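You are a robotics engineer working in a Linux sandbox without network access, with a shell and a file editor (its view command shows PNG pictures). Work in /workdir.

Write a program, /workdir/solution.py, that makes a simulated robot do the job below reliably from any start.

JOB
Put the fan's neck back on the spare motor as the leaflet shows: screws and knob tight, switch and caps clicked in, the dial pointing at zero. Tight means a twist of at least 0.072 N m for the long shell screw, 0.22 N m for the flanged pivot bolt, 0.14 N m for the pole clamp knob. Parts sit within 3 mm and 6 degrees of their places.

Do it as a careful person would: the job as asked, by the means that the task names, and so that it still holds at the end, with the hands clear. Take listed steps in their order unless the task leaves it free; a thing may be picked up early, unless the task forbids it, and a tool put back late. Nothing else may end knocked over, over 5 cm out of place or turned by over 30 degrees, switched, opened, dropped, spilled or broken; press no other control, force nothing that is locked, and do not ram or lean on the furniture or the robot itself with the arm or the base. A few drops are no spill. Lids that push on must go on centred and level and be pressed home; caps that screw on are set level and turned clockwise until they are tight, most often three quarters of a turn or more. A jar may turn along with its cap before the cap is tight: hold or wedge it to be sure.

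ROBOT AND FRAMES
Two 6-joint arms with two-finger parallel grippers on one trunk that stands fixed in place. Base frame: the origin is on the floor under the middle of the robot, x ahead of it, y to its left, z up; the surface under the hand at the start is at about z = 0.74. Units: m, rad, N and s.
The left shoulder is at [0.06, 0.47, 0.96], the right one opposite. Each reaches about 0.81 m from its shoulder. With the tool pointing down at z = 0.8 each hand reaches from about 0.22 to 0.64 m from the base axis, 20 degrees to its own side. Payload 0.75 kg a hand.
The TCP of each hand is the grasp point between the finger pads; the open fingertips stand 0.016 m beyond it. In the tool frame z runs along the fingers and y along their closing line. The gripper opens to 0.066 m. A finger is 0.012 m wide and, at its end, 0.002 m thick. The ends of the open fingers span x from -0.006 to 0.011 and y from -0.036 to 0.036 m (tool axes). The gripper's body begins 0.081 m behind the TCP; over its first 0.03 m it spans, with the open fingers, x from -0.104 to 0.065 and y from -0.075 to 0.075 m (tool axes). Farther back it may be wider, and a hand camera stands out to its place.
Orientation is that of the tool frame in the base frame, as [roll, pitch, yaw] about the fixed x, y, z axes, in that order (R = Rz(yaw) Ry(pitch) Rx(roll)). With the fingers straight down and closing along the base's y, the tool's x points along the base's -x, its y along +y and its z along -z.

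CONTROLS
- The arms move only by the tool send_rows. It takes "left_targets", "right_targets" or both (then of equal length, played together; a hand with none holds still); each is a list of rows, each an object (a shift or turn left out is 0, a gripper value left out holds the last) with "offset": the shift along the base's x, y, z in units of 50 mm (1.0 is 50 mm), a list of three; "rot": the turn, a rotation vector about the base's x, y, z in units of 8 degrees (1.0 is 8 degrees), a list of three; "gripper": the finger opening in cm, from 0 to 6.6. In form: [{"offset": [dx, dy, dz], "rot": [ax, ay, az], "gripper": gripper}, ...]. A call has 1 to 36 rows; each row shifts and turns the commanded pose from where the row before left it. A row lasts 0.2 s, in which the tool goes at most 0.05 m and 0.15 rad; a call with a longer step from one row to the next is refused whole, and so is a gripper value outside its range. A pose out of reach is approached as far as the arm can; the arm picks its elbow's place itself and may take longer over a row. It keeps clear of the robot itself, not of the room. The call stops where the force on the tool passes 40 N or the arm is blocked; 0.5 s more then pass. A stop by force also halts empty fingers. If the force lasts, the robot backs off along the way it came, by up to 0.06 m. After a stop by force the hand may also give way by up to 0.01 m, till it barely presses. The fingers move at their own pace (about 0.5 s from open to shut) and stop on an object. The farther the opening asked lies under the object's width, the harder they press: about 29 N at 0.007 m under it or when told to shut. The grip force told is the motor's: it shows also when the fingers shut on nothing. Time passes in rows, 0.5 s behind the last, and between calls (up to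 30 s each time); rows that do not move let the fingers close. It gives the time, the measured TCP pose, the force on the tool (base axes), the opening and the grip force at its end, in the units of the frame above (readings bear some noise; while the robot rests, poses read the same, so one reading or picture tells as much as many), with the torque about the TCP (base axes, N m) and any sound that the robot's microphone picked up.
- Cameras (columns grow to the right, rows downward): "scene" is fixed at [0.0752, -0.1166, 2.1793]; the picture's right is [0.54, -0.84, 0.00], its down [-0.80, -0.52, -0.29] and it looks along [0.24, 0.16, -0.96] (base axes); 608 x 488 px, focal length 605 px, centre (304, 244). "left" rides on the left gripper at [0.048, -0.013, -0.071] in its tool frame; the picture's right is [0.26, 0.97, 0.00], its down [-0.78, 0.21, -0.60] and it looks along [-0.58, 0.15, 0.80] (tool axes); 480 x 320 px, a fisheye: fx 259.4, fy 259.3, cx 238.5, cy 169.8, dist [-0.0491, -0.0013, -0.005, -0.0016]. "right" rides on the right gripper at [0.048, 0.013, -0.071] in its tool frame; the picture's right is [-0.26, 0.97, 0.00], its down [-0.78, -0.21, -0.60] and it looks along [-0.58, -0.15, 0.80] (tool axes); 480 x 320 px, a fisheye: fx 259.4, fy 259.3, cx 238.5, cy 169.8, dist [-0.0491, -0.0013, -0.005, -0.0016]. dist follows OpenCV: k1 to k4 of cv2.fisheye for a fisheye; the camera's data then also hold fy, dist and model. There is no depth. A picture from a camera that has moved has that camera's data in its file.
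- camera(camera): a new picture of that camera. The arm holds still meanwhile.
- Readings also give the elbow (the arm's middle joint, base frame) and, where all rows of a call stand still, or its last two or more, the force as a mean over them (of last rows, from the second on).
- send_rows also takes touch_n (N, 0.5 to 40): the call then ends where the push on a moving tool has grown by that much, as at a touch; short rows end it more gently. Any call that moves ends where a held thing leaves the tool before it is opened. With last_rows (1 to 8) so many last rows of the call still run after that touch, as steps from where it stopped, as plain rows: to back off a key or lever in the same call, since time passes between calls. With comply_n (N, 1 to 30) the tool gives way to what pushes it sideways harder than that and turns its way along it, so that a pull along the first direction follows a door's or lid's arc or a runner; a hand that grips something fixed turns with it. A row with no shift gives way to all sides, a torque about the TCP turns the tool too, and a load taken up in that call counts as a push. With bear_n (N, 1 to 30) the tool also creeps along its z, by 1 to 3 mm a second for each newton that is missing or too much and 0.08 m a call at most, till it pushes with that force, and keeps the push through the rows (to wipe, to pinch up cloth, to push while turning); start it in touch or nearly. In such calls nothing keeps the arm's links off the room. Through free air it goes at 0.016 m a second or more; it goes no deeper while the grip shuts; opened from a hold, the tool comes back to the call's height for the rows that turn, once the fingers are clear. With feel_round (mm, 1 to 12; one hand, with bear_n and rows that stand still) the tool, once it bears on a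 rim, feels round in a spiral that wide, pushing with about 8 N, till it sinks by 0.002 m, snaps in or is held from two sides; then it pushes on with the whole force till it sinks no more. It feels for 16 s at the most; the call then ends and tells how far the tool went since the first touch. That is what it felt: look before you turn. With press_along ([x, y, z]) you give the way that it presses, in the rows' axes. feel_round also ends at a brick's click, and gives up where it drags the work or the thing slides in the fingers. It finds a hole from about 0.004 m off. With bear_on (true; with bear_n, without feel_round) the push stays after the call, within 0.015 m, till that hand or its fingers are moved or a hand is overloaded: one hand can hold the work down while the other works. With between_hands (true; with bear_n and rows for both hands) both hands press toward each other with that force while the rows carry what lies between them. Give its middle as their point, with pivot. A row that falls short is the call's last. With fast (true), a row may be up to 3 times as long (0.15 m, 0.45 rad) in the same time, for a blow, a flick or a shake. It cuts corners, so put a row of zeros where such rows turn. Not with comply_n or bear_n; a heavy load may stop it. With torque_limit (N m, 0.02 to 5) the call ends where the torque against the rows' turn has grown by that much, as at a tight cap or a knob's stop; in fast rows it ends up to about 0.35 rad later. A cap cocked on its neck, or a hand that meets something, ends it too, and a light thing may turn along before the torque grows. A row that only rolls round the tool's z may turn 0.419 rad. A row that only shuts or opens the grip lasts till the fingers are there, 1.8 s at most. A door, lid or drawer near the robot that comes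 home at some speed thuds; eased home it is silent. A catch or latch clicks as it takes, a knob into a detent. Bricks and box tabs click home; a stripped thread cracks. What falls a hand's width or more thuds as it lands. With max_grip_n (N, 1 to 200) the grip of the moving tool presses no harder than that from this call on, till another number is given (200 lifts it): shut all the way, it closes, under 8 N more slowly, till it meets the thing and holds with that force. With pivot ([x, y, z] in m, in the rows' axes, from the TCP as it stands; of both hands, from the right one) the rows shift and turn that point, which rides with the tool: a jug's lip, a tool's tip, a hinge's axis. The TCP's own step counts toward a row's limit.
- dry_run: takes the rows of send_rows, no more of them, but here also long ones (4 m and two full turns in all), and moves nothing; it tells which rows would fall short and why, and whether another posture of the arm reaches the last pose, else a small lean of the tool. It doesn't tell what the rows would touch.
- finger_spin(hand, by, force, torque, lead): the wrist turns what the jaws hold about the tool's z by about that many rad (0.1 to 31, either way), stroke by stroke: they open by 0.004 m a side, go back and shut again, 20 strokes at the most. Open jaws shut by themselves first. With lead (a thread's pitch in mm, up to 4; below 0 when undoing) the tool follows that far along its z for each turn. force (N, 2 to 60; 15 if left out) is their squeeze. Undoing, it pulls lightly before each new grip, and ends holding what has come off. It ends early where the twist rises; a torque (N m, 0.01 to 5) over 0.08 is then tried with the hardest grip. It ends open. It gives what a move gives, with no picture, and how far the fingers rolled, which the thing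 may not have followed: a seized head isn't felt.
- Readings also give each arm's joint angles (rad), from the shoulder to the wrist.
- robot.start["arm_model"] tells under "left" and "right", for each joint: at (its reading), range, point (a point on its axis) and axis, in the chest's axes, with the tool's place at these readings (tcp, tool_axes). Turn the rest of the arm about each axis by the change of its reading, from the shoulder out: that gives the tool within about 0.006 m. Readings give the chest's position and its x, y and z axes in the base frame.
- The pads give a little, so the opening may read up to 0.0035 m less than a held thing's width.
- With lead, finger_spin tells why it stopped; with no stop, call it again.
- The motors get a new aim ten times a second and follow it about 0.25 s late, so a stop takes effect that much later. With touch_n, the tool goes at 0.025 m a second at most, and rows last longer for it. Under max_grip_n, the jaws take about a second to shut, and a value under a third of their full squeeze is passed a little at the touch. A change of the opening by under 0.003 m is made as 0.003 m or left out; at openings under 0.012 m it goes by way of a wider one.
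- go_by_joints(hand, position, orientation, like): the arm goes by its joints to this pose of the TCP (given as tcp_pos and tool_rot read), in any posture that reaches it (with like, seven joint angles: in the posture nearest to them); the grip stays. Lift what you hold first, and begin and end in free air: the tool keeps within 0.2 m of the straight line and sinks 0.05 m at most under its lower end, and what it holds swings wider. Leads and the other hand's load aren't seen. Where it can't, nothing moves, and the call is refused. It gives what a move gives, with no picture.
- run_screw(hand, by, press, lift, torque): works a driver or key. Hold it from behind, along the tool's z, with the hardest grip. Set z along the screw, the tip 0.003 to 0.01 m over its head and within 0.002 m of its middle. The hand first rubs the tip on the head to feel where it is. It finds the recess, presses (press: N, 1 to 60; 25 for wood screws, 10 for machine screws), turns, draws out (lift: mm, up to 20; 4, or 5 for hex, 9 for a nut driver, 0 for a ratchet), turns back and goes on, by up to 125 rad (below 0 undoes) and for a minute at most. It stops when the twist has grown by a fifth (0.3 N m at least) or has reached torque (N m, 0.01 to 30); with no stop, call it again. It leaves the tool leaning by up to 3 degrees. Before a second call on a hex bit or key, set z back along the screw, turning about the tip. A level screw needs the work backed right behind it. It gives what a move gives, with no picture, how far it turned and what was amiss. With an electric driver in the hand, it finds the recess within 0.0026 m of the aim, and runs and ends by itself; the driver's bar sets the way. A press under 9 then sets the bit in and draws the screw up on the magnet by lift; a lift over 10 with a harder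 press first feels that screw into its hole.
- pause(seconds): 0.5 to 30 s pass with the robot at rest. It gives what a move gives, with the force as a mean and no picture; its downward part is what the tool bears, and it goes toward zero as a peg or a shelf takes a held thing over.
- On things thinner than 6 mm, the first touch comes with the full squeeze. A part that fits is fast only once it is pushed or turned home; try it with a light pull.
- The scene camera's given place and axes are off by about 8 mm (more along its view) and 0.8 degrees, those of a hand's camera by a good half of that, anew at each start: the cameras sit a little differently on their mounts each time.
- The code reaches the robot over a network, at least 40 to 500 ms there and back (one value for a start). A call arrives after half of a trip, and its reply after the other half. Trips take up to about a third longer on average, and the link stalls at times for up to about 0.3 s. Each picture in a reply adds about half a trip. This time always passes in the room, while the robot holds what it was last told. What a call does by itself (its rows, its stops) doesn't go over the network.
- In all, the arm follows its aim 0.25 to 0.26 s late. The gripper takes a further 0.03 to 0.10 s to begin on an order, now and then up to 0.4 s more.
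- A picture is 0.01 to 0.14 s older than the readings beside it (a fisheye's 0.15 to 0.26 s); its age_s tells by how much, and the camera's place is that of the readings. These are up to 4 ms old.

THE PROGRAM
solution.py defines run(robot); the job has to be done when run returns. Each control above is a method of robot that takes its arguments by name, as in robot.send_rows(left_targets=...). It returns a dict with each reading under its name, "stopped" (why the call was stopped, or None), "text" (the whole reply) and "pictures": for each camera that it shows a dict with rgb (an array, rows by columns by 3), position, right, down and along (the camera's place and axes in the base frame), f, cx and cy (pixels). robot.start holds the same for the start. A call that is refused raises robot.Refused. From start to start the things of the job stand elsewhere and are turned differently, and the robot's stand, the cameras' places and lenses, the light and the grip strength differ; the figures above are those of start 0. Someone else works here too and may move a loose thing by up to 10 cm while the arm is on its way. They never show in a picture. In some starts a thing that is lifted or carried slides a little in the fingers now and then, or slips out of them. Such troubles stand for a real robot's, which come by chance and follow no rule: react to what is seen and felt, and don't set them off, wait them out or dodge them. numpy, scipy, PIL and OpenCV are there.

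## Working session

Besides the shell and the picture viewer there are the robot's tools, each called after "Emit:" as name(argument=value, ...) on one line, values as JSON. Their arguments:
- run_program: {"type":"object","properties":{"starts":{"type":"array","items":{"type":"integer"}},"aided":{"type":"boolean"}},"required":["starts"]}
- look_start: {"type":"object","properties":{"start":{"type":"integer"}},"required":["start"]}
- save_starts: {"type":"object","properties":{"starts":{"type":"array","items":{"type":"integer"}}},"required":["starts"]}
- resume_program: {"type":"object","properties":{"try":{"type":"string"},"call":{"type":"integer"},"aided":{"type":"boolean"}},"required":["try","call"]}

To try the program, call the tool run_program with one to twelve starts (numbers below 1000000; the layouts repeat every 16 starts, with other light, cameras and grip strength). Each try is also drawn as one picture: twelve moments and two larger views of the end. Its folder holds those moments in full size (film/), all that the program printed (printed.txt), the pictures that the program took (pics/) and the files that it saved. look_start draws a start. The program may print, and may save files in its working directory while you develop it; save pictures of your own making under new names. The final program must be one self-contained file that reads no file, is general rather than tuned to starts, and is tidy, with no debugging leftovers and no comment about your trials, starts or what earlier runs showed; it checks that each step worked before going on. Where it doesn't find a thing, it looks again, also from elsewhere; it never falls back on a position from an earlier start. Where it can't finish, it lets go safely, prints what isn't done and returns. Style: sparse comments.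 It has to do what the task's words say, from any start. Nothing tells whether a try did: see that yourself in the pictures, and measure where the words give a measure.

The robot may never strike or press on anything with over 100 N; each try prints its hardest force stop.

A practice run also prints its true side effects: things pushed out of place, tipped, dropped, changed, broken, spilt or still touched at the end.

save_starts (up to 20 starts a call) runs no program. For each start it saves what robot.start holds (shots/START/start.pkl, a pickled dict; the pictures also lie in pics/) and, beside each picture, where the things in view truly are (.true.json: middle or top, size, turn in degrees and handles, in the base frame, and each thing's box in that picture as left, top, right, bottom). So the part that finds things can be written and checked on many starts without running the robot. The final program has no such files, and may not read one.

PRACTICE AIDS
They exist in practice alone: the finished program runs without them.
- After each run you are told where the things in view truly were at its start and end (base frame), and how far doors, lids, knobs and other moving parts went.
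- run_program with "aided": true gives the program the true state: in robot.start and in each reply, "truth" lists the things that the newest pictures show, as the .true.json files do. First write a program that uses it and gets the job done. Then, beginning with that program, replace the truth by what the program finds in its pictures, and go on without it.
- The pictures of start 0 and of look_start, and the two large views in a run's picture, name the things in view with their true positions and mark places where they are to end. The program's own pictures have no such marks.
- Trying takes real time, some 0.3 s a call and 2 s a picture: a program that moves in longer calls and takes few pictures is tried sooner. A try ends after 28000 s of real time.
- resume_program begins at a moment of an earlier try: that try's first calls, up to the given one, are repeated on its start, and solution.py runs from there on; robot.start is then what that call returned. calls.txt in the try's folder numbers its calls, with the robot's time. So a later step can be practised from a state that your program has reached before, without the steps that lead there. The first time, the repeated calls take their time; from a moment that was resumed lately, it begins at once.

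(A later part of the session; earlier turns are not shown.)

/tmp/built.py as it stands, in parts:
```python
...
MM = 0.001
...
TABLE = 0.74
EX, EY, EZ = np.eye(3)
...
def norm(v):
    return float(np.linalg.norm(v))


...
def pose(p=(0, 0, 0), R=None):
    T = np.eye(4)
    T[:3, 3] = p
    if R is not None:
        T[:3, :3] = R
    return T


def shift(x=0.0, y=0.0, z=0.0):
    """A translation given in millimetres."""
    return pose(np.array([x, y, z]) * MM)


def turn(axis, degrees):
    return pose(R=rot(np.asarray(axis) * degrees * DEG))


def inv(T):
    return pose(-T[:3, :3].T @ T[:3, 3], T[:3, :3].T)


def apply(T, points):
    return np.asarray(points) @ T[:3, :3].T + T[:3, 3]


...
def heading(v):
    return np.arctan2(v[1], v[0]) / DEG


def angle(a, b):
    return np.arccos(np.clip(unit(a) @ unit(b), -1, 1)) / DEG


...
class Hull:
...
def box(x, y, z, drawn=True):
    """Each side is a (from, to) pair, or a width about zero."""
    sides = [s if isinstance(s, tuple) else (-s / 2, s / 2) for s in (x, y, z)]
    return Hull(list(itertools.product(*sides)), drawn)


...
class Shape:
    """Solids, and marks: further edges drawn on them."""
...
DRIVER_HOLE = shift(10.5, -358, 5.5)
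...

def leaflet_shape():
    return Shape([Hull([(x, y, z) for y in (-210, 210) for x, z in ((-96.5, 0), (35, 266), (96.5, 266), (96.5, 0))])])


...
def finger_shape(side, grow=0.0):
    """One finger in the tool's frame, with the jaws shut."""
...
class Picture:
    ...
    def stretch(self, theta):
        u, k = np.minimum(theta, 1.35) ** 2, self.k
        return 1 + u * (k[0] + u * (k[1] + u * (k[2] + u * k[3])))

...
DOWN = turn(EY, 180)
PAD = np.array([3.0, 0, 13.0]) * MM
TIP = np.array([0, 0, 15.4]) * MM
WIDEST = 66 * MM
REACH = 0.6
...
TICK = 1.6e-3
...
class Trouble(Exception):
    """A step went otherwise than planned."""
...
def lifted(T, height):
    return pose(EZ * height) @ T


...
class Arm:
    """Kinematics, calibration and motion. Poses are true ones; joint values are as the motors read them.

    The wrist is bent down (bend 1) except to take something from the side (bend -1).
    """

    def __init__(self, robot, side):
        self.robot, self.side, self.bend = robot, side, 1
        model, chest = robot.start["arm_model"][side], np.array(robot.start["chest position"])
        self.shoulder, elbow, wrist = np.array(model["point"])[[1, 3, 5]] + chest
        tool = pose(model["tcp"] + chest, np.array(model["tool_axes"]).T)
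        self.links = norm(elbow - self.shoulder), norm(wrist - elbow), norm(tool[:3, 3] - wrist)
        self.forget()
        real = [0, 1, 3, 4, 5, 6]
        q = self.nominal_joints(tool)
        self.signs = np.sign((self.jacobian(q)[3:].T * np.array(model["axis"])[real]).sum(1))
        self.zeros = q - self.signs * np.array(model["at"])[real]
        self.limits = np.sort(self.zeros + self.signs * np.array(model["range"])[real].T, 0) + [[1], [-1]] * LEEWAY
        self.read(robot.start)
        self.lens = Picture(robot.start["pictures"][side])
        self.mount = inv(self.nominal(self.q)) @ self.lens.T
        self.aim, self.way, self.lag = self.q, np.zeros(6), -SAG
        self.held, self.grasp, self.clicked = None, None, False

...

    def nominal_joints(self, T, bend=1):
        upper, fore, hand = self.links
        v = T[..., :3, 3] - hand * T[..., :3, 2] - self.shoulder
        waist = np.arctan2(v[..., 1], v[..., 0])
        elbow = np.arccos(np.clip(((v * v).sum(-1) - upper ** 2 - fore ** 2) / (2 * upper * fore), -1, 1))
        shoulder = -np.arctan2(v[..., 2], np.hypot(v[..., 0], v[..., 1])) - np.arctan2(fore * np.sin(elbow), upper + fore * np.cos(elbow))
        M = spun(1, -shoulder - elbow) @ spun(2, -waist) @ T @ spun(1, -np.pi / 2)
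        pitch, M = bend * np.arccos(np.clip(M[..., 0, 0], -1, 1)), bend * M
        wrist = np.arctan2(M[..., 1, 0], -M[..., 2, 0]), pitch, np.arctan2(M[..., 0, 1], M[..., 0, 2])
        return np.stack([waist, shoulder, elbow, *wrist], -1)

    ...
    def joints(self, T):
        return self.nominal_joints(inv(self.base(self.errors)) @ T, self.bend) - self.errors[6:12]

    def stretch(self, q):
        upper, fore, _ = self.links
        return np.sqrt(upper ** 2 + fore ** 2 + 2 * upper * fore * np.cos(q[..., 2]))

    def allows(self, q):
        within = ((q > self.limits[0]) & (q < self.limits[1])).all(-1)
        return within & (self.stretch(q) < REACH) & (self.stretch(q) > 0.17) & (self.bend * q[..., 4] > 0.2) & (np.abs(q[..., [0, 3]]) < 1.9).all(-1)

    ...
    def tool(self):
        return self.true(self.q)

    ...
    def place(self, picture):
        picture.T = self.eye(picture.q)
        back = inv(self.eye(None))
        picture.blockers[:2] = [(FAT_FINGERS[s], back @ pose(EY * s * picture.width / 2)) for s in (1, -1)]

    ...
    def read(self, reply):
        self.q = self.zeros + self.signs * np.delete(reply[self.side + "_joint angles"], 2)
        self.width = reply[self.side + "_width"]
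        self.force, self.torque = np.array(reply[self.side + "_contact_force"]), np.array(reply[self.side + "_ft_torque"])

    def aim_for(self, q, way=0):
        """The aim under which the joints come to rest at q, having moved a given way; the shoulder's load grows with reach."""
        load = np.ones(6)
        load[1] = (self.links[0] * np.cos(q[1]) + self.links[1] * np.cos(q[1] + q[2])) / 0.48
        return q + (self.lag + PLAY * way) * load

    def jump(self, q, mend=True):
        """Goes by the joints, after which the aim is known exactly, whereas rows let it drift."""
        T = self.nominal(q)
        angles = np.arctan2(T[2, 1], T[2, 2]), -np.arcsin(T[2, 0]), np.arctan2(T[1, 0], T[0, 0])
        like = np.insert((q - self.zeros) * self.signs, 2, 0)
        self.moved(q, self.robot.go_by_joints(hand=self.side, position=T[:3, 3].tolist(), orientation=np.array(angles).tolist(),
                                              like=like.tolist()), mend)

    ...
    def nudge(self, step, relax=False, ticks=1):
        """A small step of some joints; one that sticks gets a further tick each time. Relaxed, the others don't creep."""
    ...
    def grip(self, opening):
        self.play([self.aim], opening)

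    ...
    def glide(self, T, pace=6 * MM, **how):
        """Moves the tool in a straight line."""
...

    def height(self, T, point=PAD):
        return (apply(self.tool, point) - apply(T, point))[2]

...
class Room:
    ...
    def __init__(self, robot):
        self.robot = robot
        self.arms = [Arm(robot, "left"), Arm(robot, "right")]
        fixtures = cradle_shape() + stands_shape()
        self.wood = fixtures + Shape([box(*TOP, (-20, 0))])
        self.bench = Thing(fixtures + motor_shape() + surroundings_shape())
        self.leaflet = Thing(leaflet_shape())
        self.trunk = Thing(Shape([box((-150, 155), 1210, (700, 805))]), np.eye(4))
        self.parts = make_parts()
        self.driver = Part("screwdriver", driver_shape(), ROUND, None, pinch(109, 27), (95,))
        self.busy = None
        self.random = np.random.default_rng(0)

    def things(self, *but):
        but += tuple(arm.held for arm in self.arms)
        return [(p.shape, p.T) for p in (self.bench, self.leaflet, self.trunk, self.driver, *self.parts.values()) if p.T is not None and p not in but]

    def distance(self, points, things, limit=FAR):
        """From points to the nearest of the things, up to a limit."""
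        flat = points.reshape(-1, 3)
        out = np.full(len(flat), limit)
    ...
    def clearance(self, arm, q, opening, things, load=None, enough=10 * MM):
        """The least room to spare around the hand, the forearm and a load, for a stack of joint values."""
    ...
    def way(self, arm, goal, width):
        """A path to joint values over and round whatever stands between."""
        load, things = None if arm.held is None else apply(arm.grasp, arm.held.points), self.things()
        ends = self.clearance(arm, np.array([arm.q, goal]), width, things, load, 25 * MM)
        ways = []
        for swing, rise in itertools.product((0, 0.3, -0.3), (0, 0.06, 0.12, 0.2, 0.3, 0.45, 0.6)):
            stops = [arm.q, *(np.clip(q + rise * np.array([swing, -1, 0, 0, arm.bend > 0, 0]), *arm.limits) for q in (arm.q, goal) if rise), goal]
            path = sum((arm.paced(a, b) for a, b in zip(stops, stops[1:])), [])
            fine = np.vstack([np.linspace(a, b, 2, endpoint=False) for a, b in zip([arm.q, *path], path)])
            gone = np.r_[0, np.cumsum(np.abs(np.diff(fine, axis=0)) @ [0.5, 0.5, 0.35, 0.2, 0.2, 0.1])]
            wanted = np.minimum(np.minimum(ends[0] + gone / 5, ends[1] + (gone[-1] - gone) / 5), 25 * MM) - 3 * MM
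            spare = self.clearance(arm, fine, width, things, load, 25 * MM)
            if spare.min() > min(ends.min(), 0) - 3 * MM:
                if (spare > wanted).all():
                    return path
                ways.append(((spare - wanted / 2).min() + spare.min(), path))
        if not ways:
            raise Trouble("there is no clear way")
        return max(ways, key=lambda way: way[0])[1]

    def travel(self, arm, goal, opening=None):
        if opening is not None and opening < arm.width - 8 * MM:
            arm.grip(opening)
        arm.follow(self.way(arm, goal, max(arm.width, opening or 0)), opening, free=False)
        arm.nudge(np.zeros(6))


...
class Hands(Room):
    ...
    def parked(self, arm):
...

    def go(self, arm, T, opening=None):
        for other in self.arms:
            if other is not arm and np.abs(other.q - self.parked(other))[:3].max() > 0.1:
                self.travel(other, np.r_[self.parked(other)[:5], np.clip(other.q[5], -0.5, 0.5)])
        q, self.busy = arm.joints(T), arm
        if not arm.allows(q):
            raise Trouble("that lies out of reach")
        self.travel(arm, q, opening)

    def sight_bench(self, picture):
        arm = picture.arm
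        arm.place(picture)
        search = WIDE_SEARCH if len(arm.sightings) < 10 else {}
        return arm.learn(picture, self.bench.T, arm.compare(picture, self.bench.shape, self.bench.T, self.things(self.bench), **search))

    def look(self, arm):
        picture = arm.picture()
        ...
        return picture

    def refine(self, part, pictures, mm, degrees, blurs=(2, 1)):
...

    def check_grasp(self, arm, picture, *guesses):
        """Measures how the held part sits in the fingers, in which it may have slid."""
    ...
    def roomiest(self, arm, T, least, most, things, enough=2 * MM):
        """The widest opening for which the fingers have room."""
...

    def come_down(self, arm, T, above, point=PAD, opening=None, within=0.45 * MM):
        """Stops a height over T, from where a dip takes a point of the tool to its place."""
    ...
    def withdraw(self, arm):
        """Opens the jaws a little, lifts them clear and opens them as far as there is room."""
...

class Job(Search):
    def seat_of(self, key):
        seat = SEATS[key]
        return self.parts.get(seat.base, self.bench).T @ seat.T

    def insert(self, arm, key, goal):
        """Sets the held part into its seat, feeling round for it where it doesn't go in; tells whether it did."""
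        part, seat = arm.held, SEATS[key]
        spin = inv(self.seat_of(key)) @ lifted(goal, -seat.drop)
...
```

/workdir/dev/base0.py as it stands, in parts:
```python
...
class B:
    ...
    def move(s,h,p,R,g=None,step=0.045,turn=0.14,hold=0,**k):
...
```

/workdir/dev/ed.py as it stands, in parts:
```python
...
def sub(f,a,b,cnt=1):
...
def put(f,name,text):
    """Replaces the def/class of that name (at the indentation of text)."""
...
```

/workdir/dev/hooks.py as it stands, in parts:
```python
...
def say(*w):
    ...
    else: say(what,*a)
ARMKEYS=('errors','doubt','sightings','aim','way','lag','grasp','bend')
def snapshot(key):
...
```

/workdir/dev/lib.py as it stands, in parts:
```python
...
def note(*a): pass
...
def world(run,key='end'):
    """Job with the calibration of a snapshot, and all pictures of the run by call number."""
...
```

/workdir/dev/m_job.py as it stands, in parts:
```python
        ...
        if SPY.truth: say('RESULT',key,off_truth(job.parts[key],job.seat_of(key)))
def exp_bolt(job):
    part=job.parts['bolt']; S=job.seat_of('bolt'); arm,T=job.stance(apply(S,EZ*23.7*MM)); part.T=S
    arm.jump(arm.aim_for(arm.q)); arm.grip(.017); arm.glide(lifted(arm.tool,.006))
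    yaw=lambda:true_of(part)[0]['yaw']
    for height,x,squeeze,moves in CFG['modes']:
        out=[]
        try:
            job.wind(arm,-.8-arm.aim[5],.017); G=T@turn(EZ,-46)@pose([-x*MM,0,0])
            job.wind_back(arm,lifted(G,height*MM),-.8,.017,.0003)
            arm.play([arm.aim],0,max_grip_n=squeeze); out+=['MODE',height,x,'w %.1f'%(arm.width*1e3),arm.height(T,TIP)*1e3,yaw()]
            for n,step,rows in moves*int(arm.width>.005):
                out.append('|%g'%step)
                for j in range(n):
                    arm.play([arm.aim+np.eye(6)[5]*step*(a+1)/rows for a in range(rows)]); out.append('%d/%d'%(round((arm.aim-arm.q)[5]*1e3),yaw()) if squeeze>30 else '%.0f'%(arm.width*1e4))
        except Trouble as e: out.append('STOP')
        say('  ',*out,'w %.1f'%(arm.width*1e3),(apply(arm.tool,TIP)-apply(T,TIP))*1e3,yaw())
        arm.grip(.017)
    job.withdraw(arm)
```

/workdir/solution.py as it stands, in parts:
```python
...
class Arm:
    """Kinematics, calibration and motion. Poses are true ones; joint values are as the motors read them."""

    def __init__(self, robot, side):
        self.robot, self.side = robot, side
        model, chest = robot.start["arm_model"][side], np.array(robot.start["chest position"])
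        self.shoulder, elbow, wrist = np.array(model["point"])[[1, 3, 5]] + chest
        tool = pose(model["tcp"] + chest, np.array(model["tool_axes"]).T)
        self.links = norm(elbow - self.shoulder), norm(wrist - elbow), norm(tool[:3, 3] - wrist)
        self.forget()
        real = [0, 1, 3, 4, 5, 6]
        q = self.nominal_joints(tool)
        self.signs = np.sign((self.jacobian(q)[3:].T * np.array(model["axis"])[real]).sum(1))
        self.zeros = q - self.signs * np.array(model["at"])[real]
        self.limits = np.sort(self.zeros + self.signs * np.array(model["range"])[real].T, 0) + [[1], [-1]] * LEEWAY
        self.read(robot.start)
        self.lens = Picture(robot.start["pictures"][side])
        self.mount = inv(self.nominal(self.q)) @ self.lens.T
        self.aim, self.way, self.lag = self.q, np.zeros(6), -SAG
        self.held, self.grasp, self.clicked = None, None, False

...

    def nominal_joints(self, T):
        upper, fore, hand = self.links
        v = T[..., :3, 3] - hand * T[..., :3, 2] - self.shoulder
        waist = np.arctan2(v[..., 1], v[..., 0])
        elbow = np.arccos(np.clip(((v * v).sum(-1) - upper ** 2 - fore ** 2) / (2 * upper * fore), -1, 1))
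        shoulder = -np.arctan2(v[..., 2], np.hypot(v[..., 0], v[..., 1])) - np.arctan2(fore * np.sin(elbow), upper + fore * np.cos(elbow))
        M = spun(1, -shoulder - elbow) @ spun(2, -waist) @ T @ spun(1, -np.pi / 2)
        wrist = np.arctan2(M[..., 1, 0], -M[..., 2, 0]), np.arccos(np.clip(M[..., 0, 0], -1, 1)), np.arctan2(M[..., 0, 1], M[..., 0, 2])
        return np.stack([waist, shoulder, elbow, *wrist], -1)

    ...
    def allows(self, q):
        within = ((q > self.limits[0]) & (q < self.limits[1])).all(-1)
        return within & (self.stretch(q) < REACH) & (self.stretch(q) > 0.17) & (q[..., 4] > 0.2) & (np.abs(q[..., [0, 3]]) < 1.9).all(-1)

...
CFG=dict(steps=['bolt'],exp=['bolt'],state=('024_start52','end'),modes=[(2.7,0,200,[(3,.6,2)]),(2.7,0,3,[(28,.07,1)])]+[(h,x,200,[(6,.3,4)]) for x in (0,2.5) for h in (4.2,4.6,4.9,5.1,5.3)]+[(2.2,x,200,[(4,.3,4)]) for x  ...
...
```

```bash
cd /workdir/dev; export OMP_NUM_THREADS=1 OPENBLAS_NUM_THREADS=1; python - <<'E'
from ed import *
sub('d',"    def nominal_joints(self, T, bend=1):\n","    def nominal_joints(self, T):\n")
sub('d',"pitch, M = bend * np.arccos(np.clip(M[..., 0, 0], -1, 1)), bend * M\n        wrist = np.arctan2(M[..., 1, 0], -M[..., 2, 0]), pitch, np.arctan2(M[..., 0, 1], M[..., 0, 2])","wrist = np.arctan2(M[..., 1, 0], -M[..., 2, 0]), np.arccos(np.clip(M[..., 0, 0], -1, 1)), np.arctan2(M[..., 0, 1], M[..., 0, 2])")
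sub('d',"@ T, self.bend) -","@ T) -")
sub('d',"(self.bend * q[..., 4] > 0.2)","(q[..., 4] > 0.2)")
sub('d',"        self.robot, self.side, self.bend = robot, side, 1\n","        self.robot, self.side = robot, side\n")
sub('d','joint values are as the motors read them.\n\n    The wrist is bent down (bend 1) except to take something from the side (bend -1).\n    """','joint values are as the motors read them."""')
sub('f',"arm.bend > 0, 0])","1, 0])")
sub('dev/hooks.py',",'bend')",")")
put('f','things','''
    def things(self, *but):
        """All that stands round the busy hand, among it the other hand if that holds something out."""
        but += (self.busy.held,)
        found = [(p.shape, p.T) for p in (self.bench, self.leaflet, self.trunk, self.driver, *self.parts.values()) if p.T is not None and p not in but]
        return found + [(self.hand, arm.tool) for arm in self.arms if arm.held is not None and arm is not self.busy]
''')
sub('f',"        self.busy = None\n","        self.hand, self.busy = hand_shape(), self.arms[0]\n")
sub('b','def leaflet_shape():','''def hand_shape():
    """A hand that holds the screwdriver."""
    fingers = [Hull(s.corners / MM + [0, 14 * side, 0], False) for side in (1, -1) for s in finger_shape(side, 1.5).solids]
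    boxes = ((38, 68), 60, (-100, -63)), ((-35, 35), 154, (-115, -81)), ((-108, 0), 60, (-135, -81)), (78, 78, (-240, -100))
    return Shape(fingers + [box(*sides, False) for sides in boxes])


def leaflet_shape():''')
put('g','go','''
    def go(self, arm, T, opening=None):
        for other in self.arms:
            if other is not arm and other.held is None:
                self.park(other)
        q = arm.joints(T)
        if not arm.allows(q):
            raise Trouble("that lies out of reach")
        self.travel(arm, q, opening)

    def park(self, arm):
        if np.abs(arm.q - self.parked(arm))[:3].max() > 0.1:
            self.travel(arm, np.r_[self.parked(arm)[:5], np.clip(arm.q[5], -0.5, 0.5)])
''')
sub('f',"    def travel(self, arm, goal, opening=None):\n","    def travel(self, arm, goal, opening=None):\n        self.busy = arm\n")
sub('d',"    def height(self, T, point=PAD):",'''    def trim(self, T, point=PAD, within=1 * MM):
        """Brings all joints to their values for T, till a point of the tool is in its place."""
        for _ in range(6):
            step = self.joints(T) - self.q
            if norm(apply(T, point) - apply(self.tool, point)) < within or np.abs(step).max() < 1.5 * TICK:
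                return
            self.nudge(step * (np.abs(step) > 1.5 * TICK), relax=True)

    def height(self, T, point=PAD):''')
sub('j','class Job(Search):','class Job(Driving):')
put('j','stance','')
open('/workdir/src/i_driver.py','w').write('''

# ---------------------------------------------------------------- the screwdriver

COLLAR, HANDLE, HEAD = 109 * MM, 150 * MM, 29.3 * MM


class Driving(Search):
    """The right hand fetches the screwdriver by its collar; the left one, which reaches the bolt, takes it from behind."""

    def stance(self, point, tip=TIP, hover=30 * MM):
        """The arm and the pose with which a tip of the tool reaches a point most upright."""
        for lean in np.arange(0, 30, 0.5):
            for arm in sorted(self.arms, key=lambda arm: norm(point - arm.shoulder)):
                T = pose(point) @ turn(EZ, heading(point - arm.shoulder)) @ turn(EY, -lean) @ DOWN @ pose(-tip)
                if arm.stretch(arm.joints(lifted(T, hover))) < REACH - 2 * MM:
                    return arm, T
        raise Trouble("that lies out of reach")

    def first_free(self, arm, tools, moves, things, load=None, enough=15 * MM):
        """The first of some tool poses that leaves the hand room, also after each of some moves, or else the roomiest."""
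        spare = np.full(len(tools), enough)
        for poses in (tools, *(move(tools) for move in moves)):
            q = arm.joints(poses)
            ok = arm.allows(q) & (arm.stretch(q) < REACH - 12 * MM) & (np.abs(q[:, 5]) < 2.8) & (q[:, 4] > 0.5) & (spare > 0)
            spare[~ok] = -1
            if ok.any():
                spare[ok] = np.minimum(spare[ok], self.clearance(arm, q[ok], 50 * MM, things, load, enough))
        if spare.max() < 0:
            raise Trouble("there is no room to handle the screwdriver")
        return tools[spare.argmax()]

    def clasp(self, arm, T, back, point):
        """Takes the screwdriver at T, coming along the fingers."""
        driver, height = self.driver, apply(inv(self.driver.T) @ T, point)[2]
        self.go(arm, T @ pose(-back * EZ), WIDEST)
        if self.refine(driver, [self.look(arm)], (2, 2, 1), 1.5, (3, 2, 1)).score < 0.19:
            raise Trouble("the screwdriver isn't where it was")
        T = pose(apply(driver.T, height * EZ) - apply(T, point)) @ T
        arm.glide(T, 12 * MM, opening=46 * MM)
        arm.trim(T, point)
        note("shot", arm, driver)
        arm.grip(0)
        note("gripped", arm, T, point)
        if arm.width < 15 * MM:
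            raise Trouble("the screwdriver isn't in the fingers")
        grasp = inv(arm.tool) @ driver.T
        arm.held, arm.grasp = driver, pose(-apply(grasp, height * EZ) * EY) @ grasp

    def unclasp(self, arm, back):
        arm.grip(46 * MM)
        arm.held = None
        arm.glide(arm.tool @ pose(-back * EZ), 12 * MM)

    def draw_driver(self):
        """Lifts the screwdriver out of its block with the right hand."""
        arm = self.busy = self.arms[1]
        collar = pose(apply(self.driver.T, COLLAR * EZ))
        tools = np.array([collar @ turn(EZ, yaw) @ turn(EY, -tilt) @ turn(EX, 180) @ pose(-PAD)
                          for tilt in (70, 64, 58) for yaw in (90, 82, 98, 0, -8, 8)])
        T = self.first_free(arm, tools, (lambda T: lifted(T, 90 * MM), lambda T: T @ shift(z=-55)), self.things(self.driver), enough=8 * MM)
        self.clasp(arm, T, 55 * MM, PAD)
        T = arm.tool
        for height, pace in ((5, 1.5), (15, 2), (35, 3), (65, 4), (90, 6)):
            arm.glide(lifted(T, height * MM), pace * MM, free=False)
            note("gripped", arm, T, PAD)
        self.check_grasp(arm, self.look(arm))

    def pass_driver(self):
        """Passes the screwdriver from the right hand to the left one; returns the hands' poses at that."""
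        left, right = self.arms
        held = pose(R=right.tool[:3, :3]) @ pose(-right.grasp[:3, 3])
        tools = np.array([pose([x, y, TABLE + z]) @ turn(EZ, yaw - heading(held[:3, 2])) @ held
                          for z in (0.07, 0.09) for x, y in ((0.28, 0.03), (0.24, 0.02), (0.3, 0.08), (0.22, -0.01)) for yaw in (125, 115, 135)])
        self.go(right, self.first_free(right, tools, (lambda T: T @ shift(z=-55),), self.things(), apply(right.grasp, self.driver.points)))
        self.check_grasp(right, self.look(right))
        self.driver.T, self.busy = right.tool @ right.grasp, left
        flats = self.driver.T @ turn(EZ, heading(self.driver.T[:3, :3].T @ right.tool[:3, 1]))
        tools = np.array([flats @ turn(EZ, yaw) @ pose(HANDLE * EZ) @ DOWN for yaw in range(0, 360, 90)])
        self.clasp(left, self.first_free(left, tools, (lambda T: T @ shift(z=-85),), self.things(self.driver)), 85 * MM, TIP)
        poses = left.tool, right.tool
        self.unclasp(right, 55 * MM)
        note("shot", right, self.driver)
        self.check_grasp(left, self.look(left))
        return poses
''')
put('dev/m_job.py','exp_bolt','''
def exp_bolt(job):
    part=job.parts['bolt']; S=job.seat_of('bolt'); part.T=S; arm=job.arms[0]
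    if arm.held is None:
        arm.jump(arm.aim_for(arm.q)); job.withdraw(arm)
        job.draw_driver(); CFG['memo']=job.pass_driver()
    tip=arm.grasp[:3,3]; say('tip',tip*1e3)
    _,T=job.stance(apply(S,EZ*HEAD),tip,.02)
    job.go(arm,lifted(T,.02)); job.check_grasp(arm,job.look(arm)); tip=arm.grasp[:3,3]; say('tip',tip*1e3); _,T=job.stance(apply(S,EZ*HEAD),tip,.02)
    job.come_down(arm,T,.005,tip,within=.0007); note('shot',arm,part); snapshot('over')
    r=job.robot.run_screw(hand='left',by=3,press=10,lift=4,torque=.3); arm.read(r); arm.jump(arm.aim_for(arm.q)); note('stroke',arm,part,T); note('shot',arm,part)
''')
E
python - <<'E'
from lib import *
job,P=world('023_start52'); L,R=job.arms
for dy in (-.1,0,.2):
    job.bench.T=pose([.51,.13+dy,.74]); job.driver.T=job.bench.T@DRIVER_HOLE; job.leaflet.T=job.bench.T@shift(200,340)
    for p in job.parts.values(): p.T=None
    for k in ('lower','upper'): job.parts[k].T=job.seat_of(k)
    for a in job.arms: a.q=job.parked(a); a.held=None
    def clasp(arm,T,back,point):
        job.go(arm,T@pose(-back*EZ),WIDEST); arm.q=arm.joints(T); arm.held,arm.grasp=job.driver,inv(T)@job.driver.T; print('clasp',arm.side,arm.q,job.clearance(arm,arm.q[None],.046,job.things(),enough=.03))
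    def travel(arm,q,opening=None): job.busy=arm; print('  way',arm.side,len(job.way(arm,q,.05))); arm.q=q
    job.clasp,job.travel=clasp,travel; job.look=lambda a:0; job.check_grasp=lambda *a:0
    Arm.glide=lambda s,T,*a,**k:setattr(s,'q',s.joints(T)); Arm.grip=lambda *a:0
    job.draw_driver(); job.pass_driver(); print(job.driver.T[:3,3],R.q)
    _,T=job.stance(apply(job.seat_of('bolt'),EZ*HEAD),L.grasp[:3,3],.02); print('lean',angle(T[:3,2],-EZ)); job.go(L,lifted(T,.02))
E
```

```text
  way right 20
clasp right [-0.1  -0.52  1.19  1.29  1.43  0.93] [0.03]
  way right 18
  way left 18
clasp left [-1.11 -0.88  1.01  0.12  1.42 -0.13] [0.01]
[0.28 0.03 0.81] [ 0.65 -0.69  1.19  1.33  1.37  1.12]
lean 13.000000000496383
  way right 16
  way left 12
  way right 20
clasp right [ 0.1  -0.53  1.2   1.41  1.28  0.97] [0.03]
  way right 12
  way left 18
clasp left [-1.11 -0.88  1.01  0.12  1.42 -0.13] [0.01]
[0.28 0.03 0.81] [ 0.65 -0.69  1.19  1.33  1.37  1.12]
lean 2.50000000262464
  way right 16
  way left 11
  way right 21
clasp right [ 0.47 -0.35  0.83  1.5   1.    1.23] [0.03]
  way right 12
  way left 18
clasp left [-1.11 -0.88  1.01  0.12  1.42 -0.13] [0.01]
[0.28 0.03 0.81] [ 0.65 -0.69  1.19  1.33  1.37  1.12]
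lean 0.00011459665254114654
  way right 16
  way left 13
```

```bash
cd /workdir; wc -l src/*.py dev/*.py
```

```text
   280 src/a_geom.py
   193 src/b_shapes.py
   194 src/c_vision.py
   330 src/d_arm.py
   140 src/e_parts.py
   181 src/f_room.py
   170 src/g_hands.py
   334 src/h_search.py
    85 src/i_driver.py
   222 src/j_job.py
    11 dev/a2.py
     7 dev/a3.py
     9 dev/a4.py
     7 dev/a5.py
     9 dev/a6.py
    18 dev/a7.py
    21 dev/a8.py
    16 dev/aid.py
    39 dev/am.py
    13 dev/am2.py
    12 dev/am3.py
   124 dev/ba.py
    37 dev/base0.py
    70 dev/col0.py
    17 dev/e1.py
    18 dev/e2.py
    20 dev/e3.py
    36 dev/e4.py
     9 dev/ed.py
    19 dev/fr.py
    85 dev/hooks.py
    22 dev/kin0.py
    13 dev/lg.py
    47 dev/lib.py
    24 dev/m_aided.py
    22 dev/m_e5.py
    28 dev/m_job.py
    17 dev/m_rec.py
    16 dev/m_x.py
     5 dev/mk.py
     7 dev/ov.py
    12 dev/p1.py
    29 dev/p10.py
     7 dev/p11.py
     9 dev/p12.py
    10 dev/p2.py
    10 dev/p3.py
    15 dev/p4.py
    13 dev/p5.py
    17 dev/p6.py
    13 dev/p7.py
    10 dev/p8.py
    25 dev/p9.py
     8 dev/q.py
    35 dev/refit.py
    16 dev/s1.py
     8 dev/s10.py
    12 dev/s11.py
     5 dev/s2.py
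    11 dev/s3.py
    16 dev/s4.py
     9 dev/s5.py
    10 dev/s6.py
    14 dev/s7.py
    30 dev/s8.py
     7 dev/s9.py
    26 dev/sfm.py
    18 dev/t1.py
    30 dev/t2.py
    40 dev/t3.py
    14 dev/t4.py
    13 dev/t5.py
    16 dev/t6.py
    31 dev/tl.py
   118 dev/vis0.py
  3584 total
```

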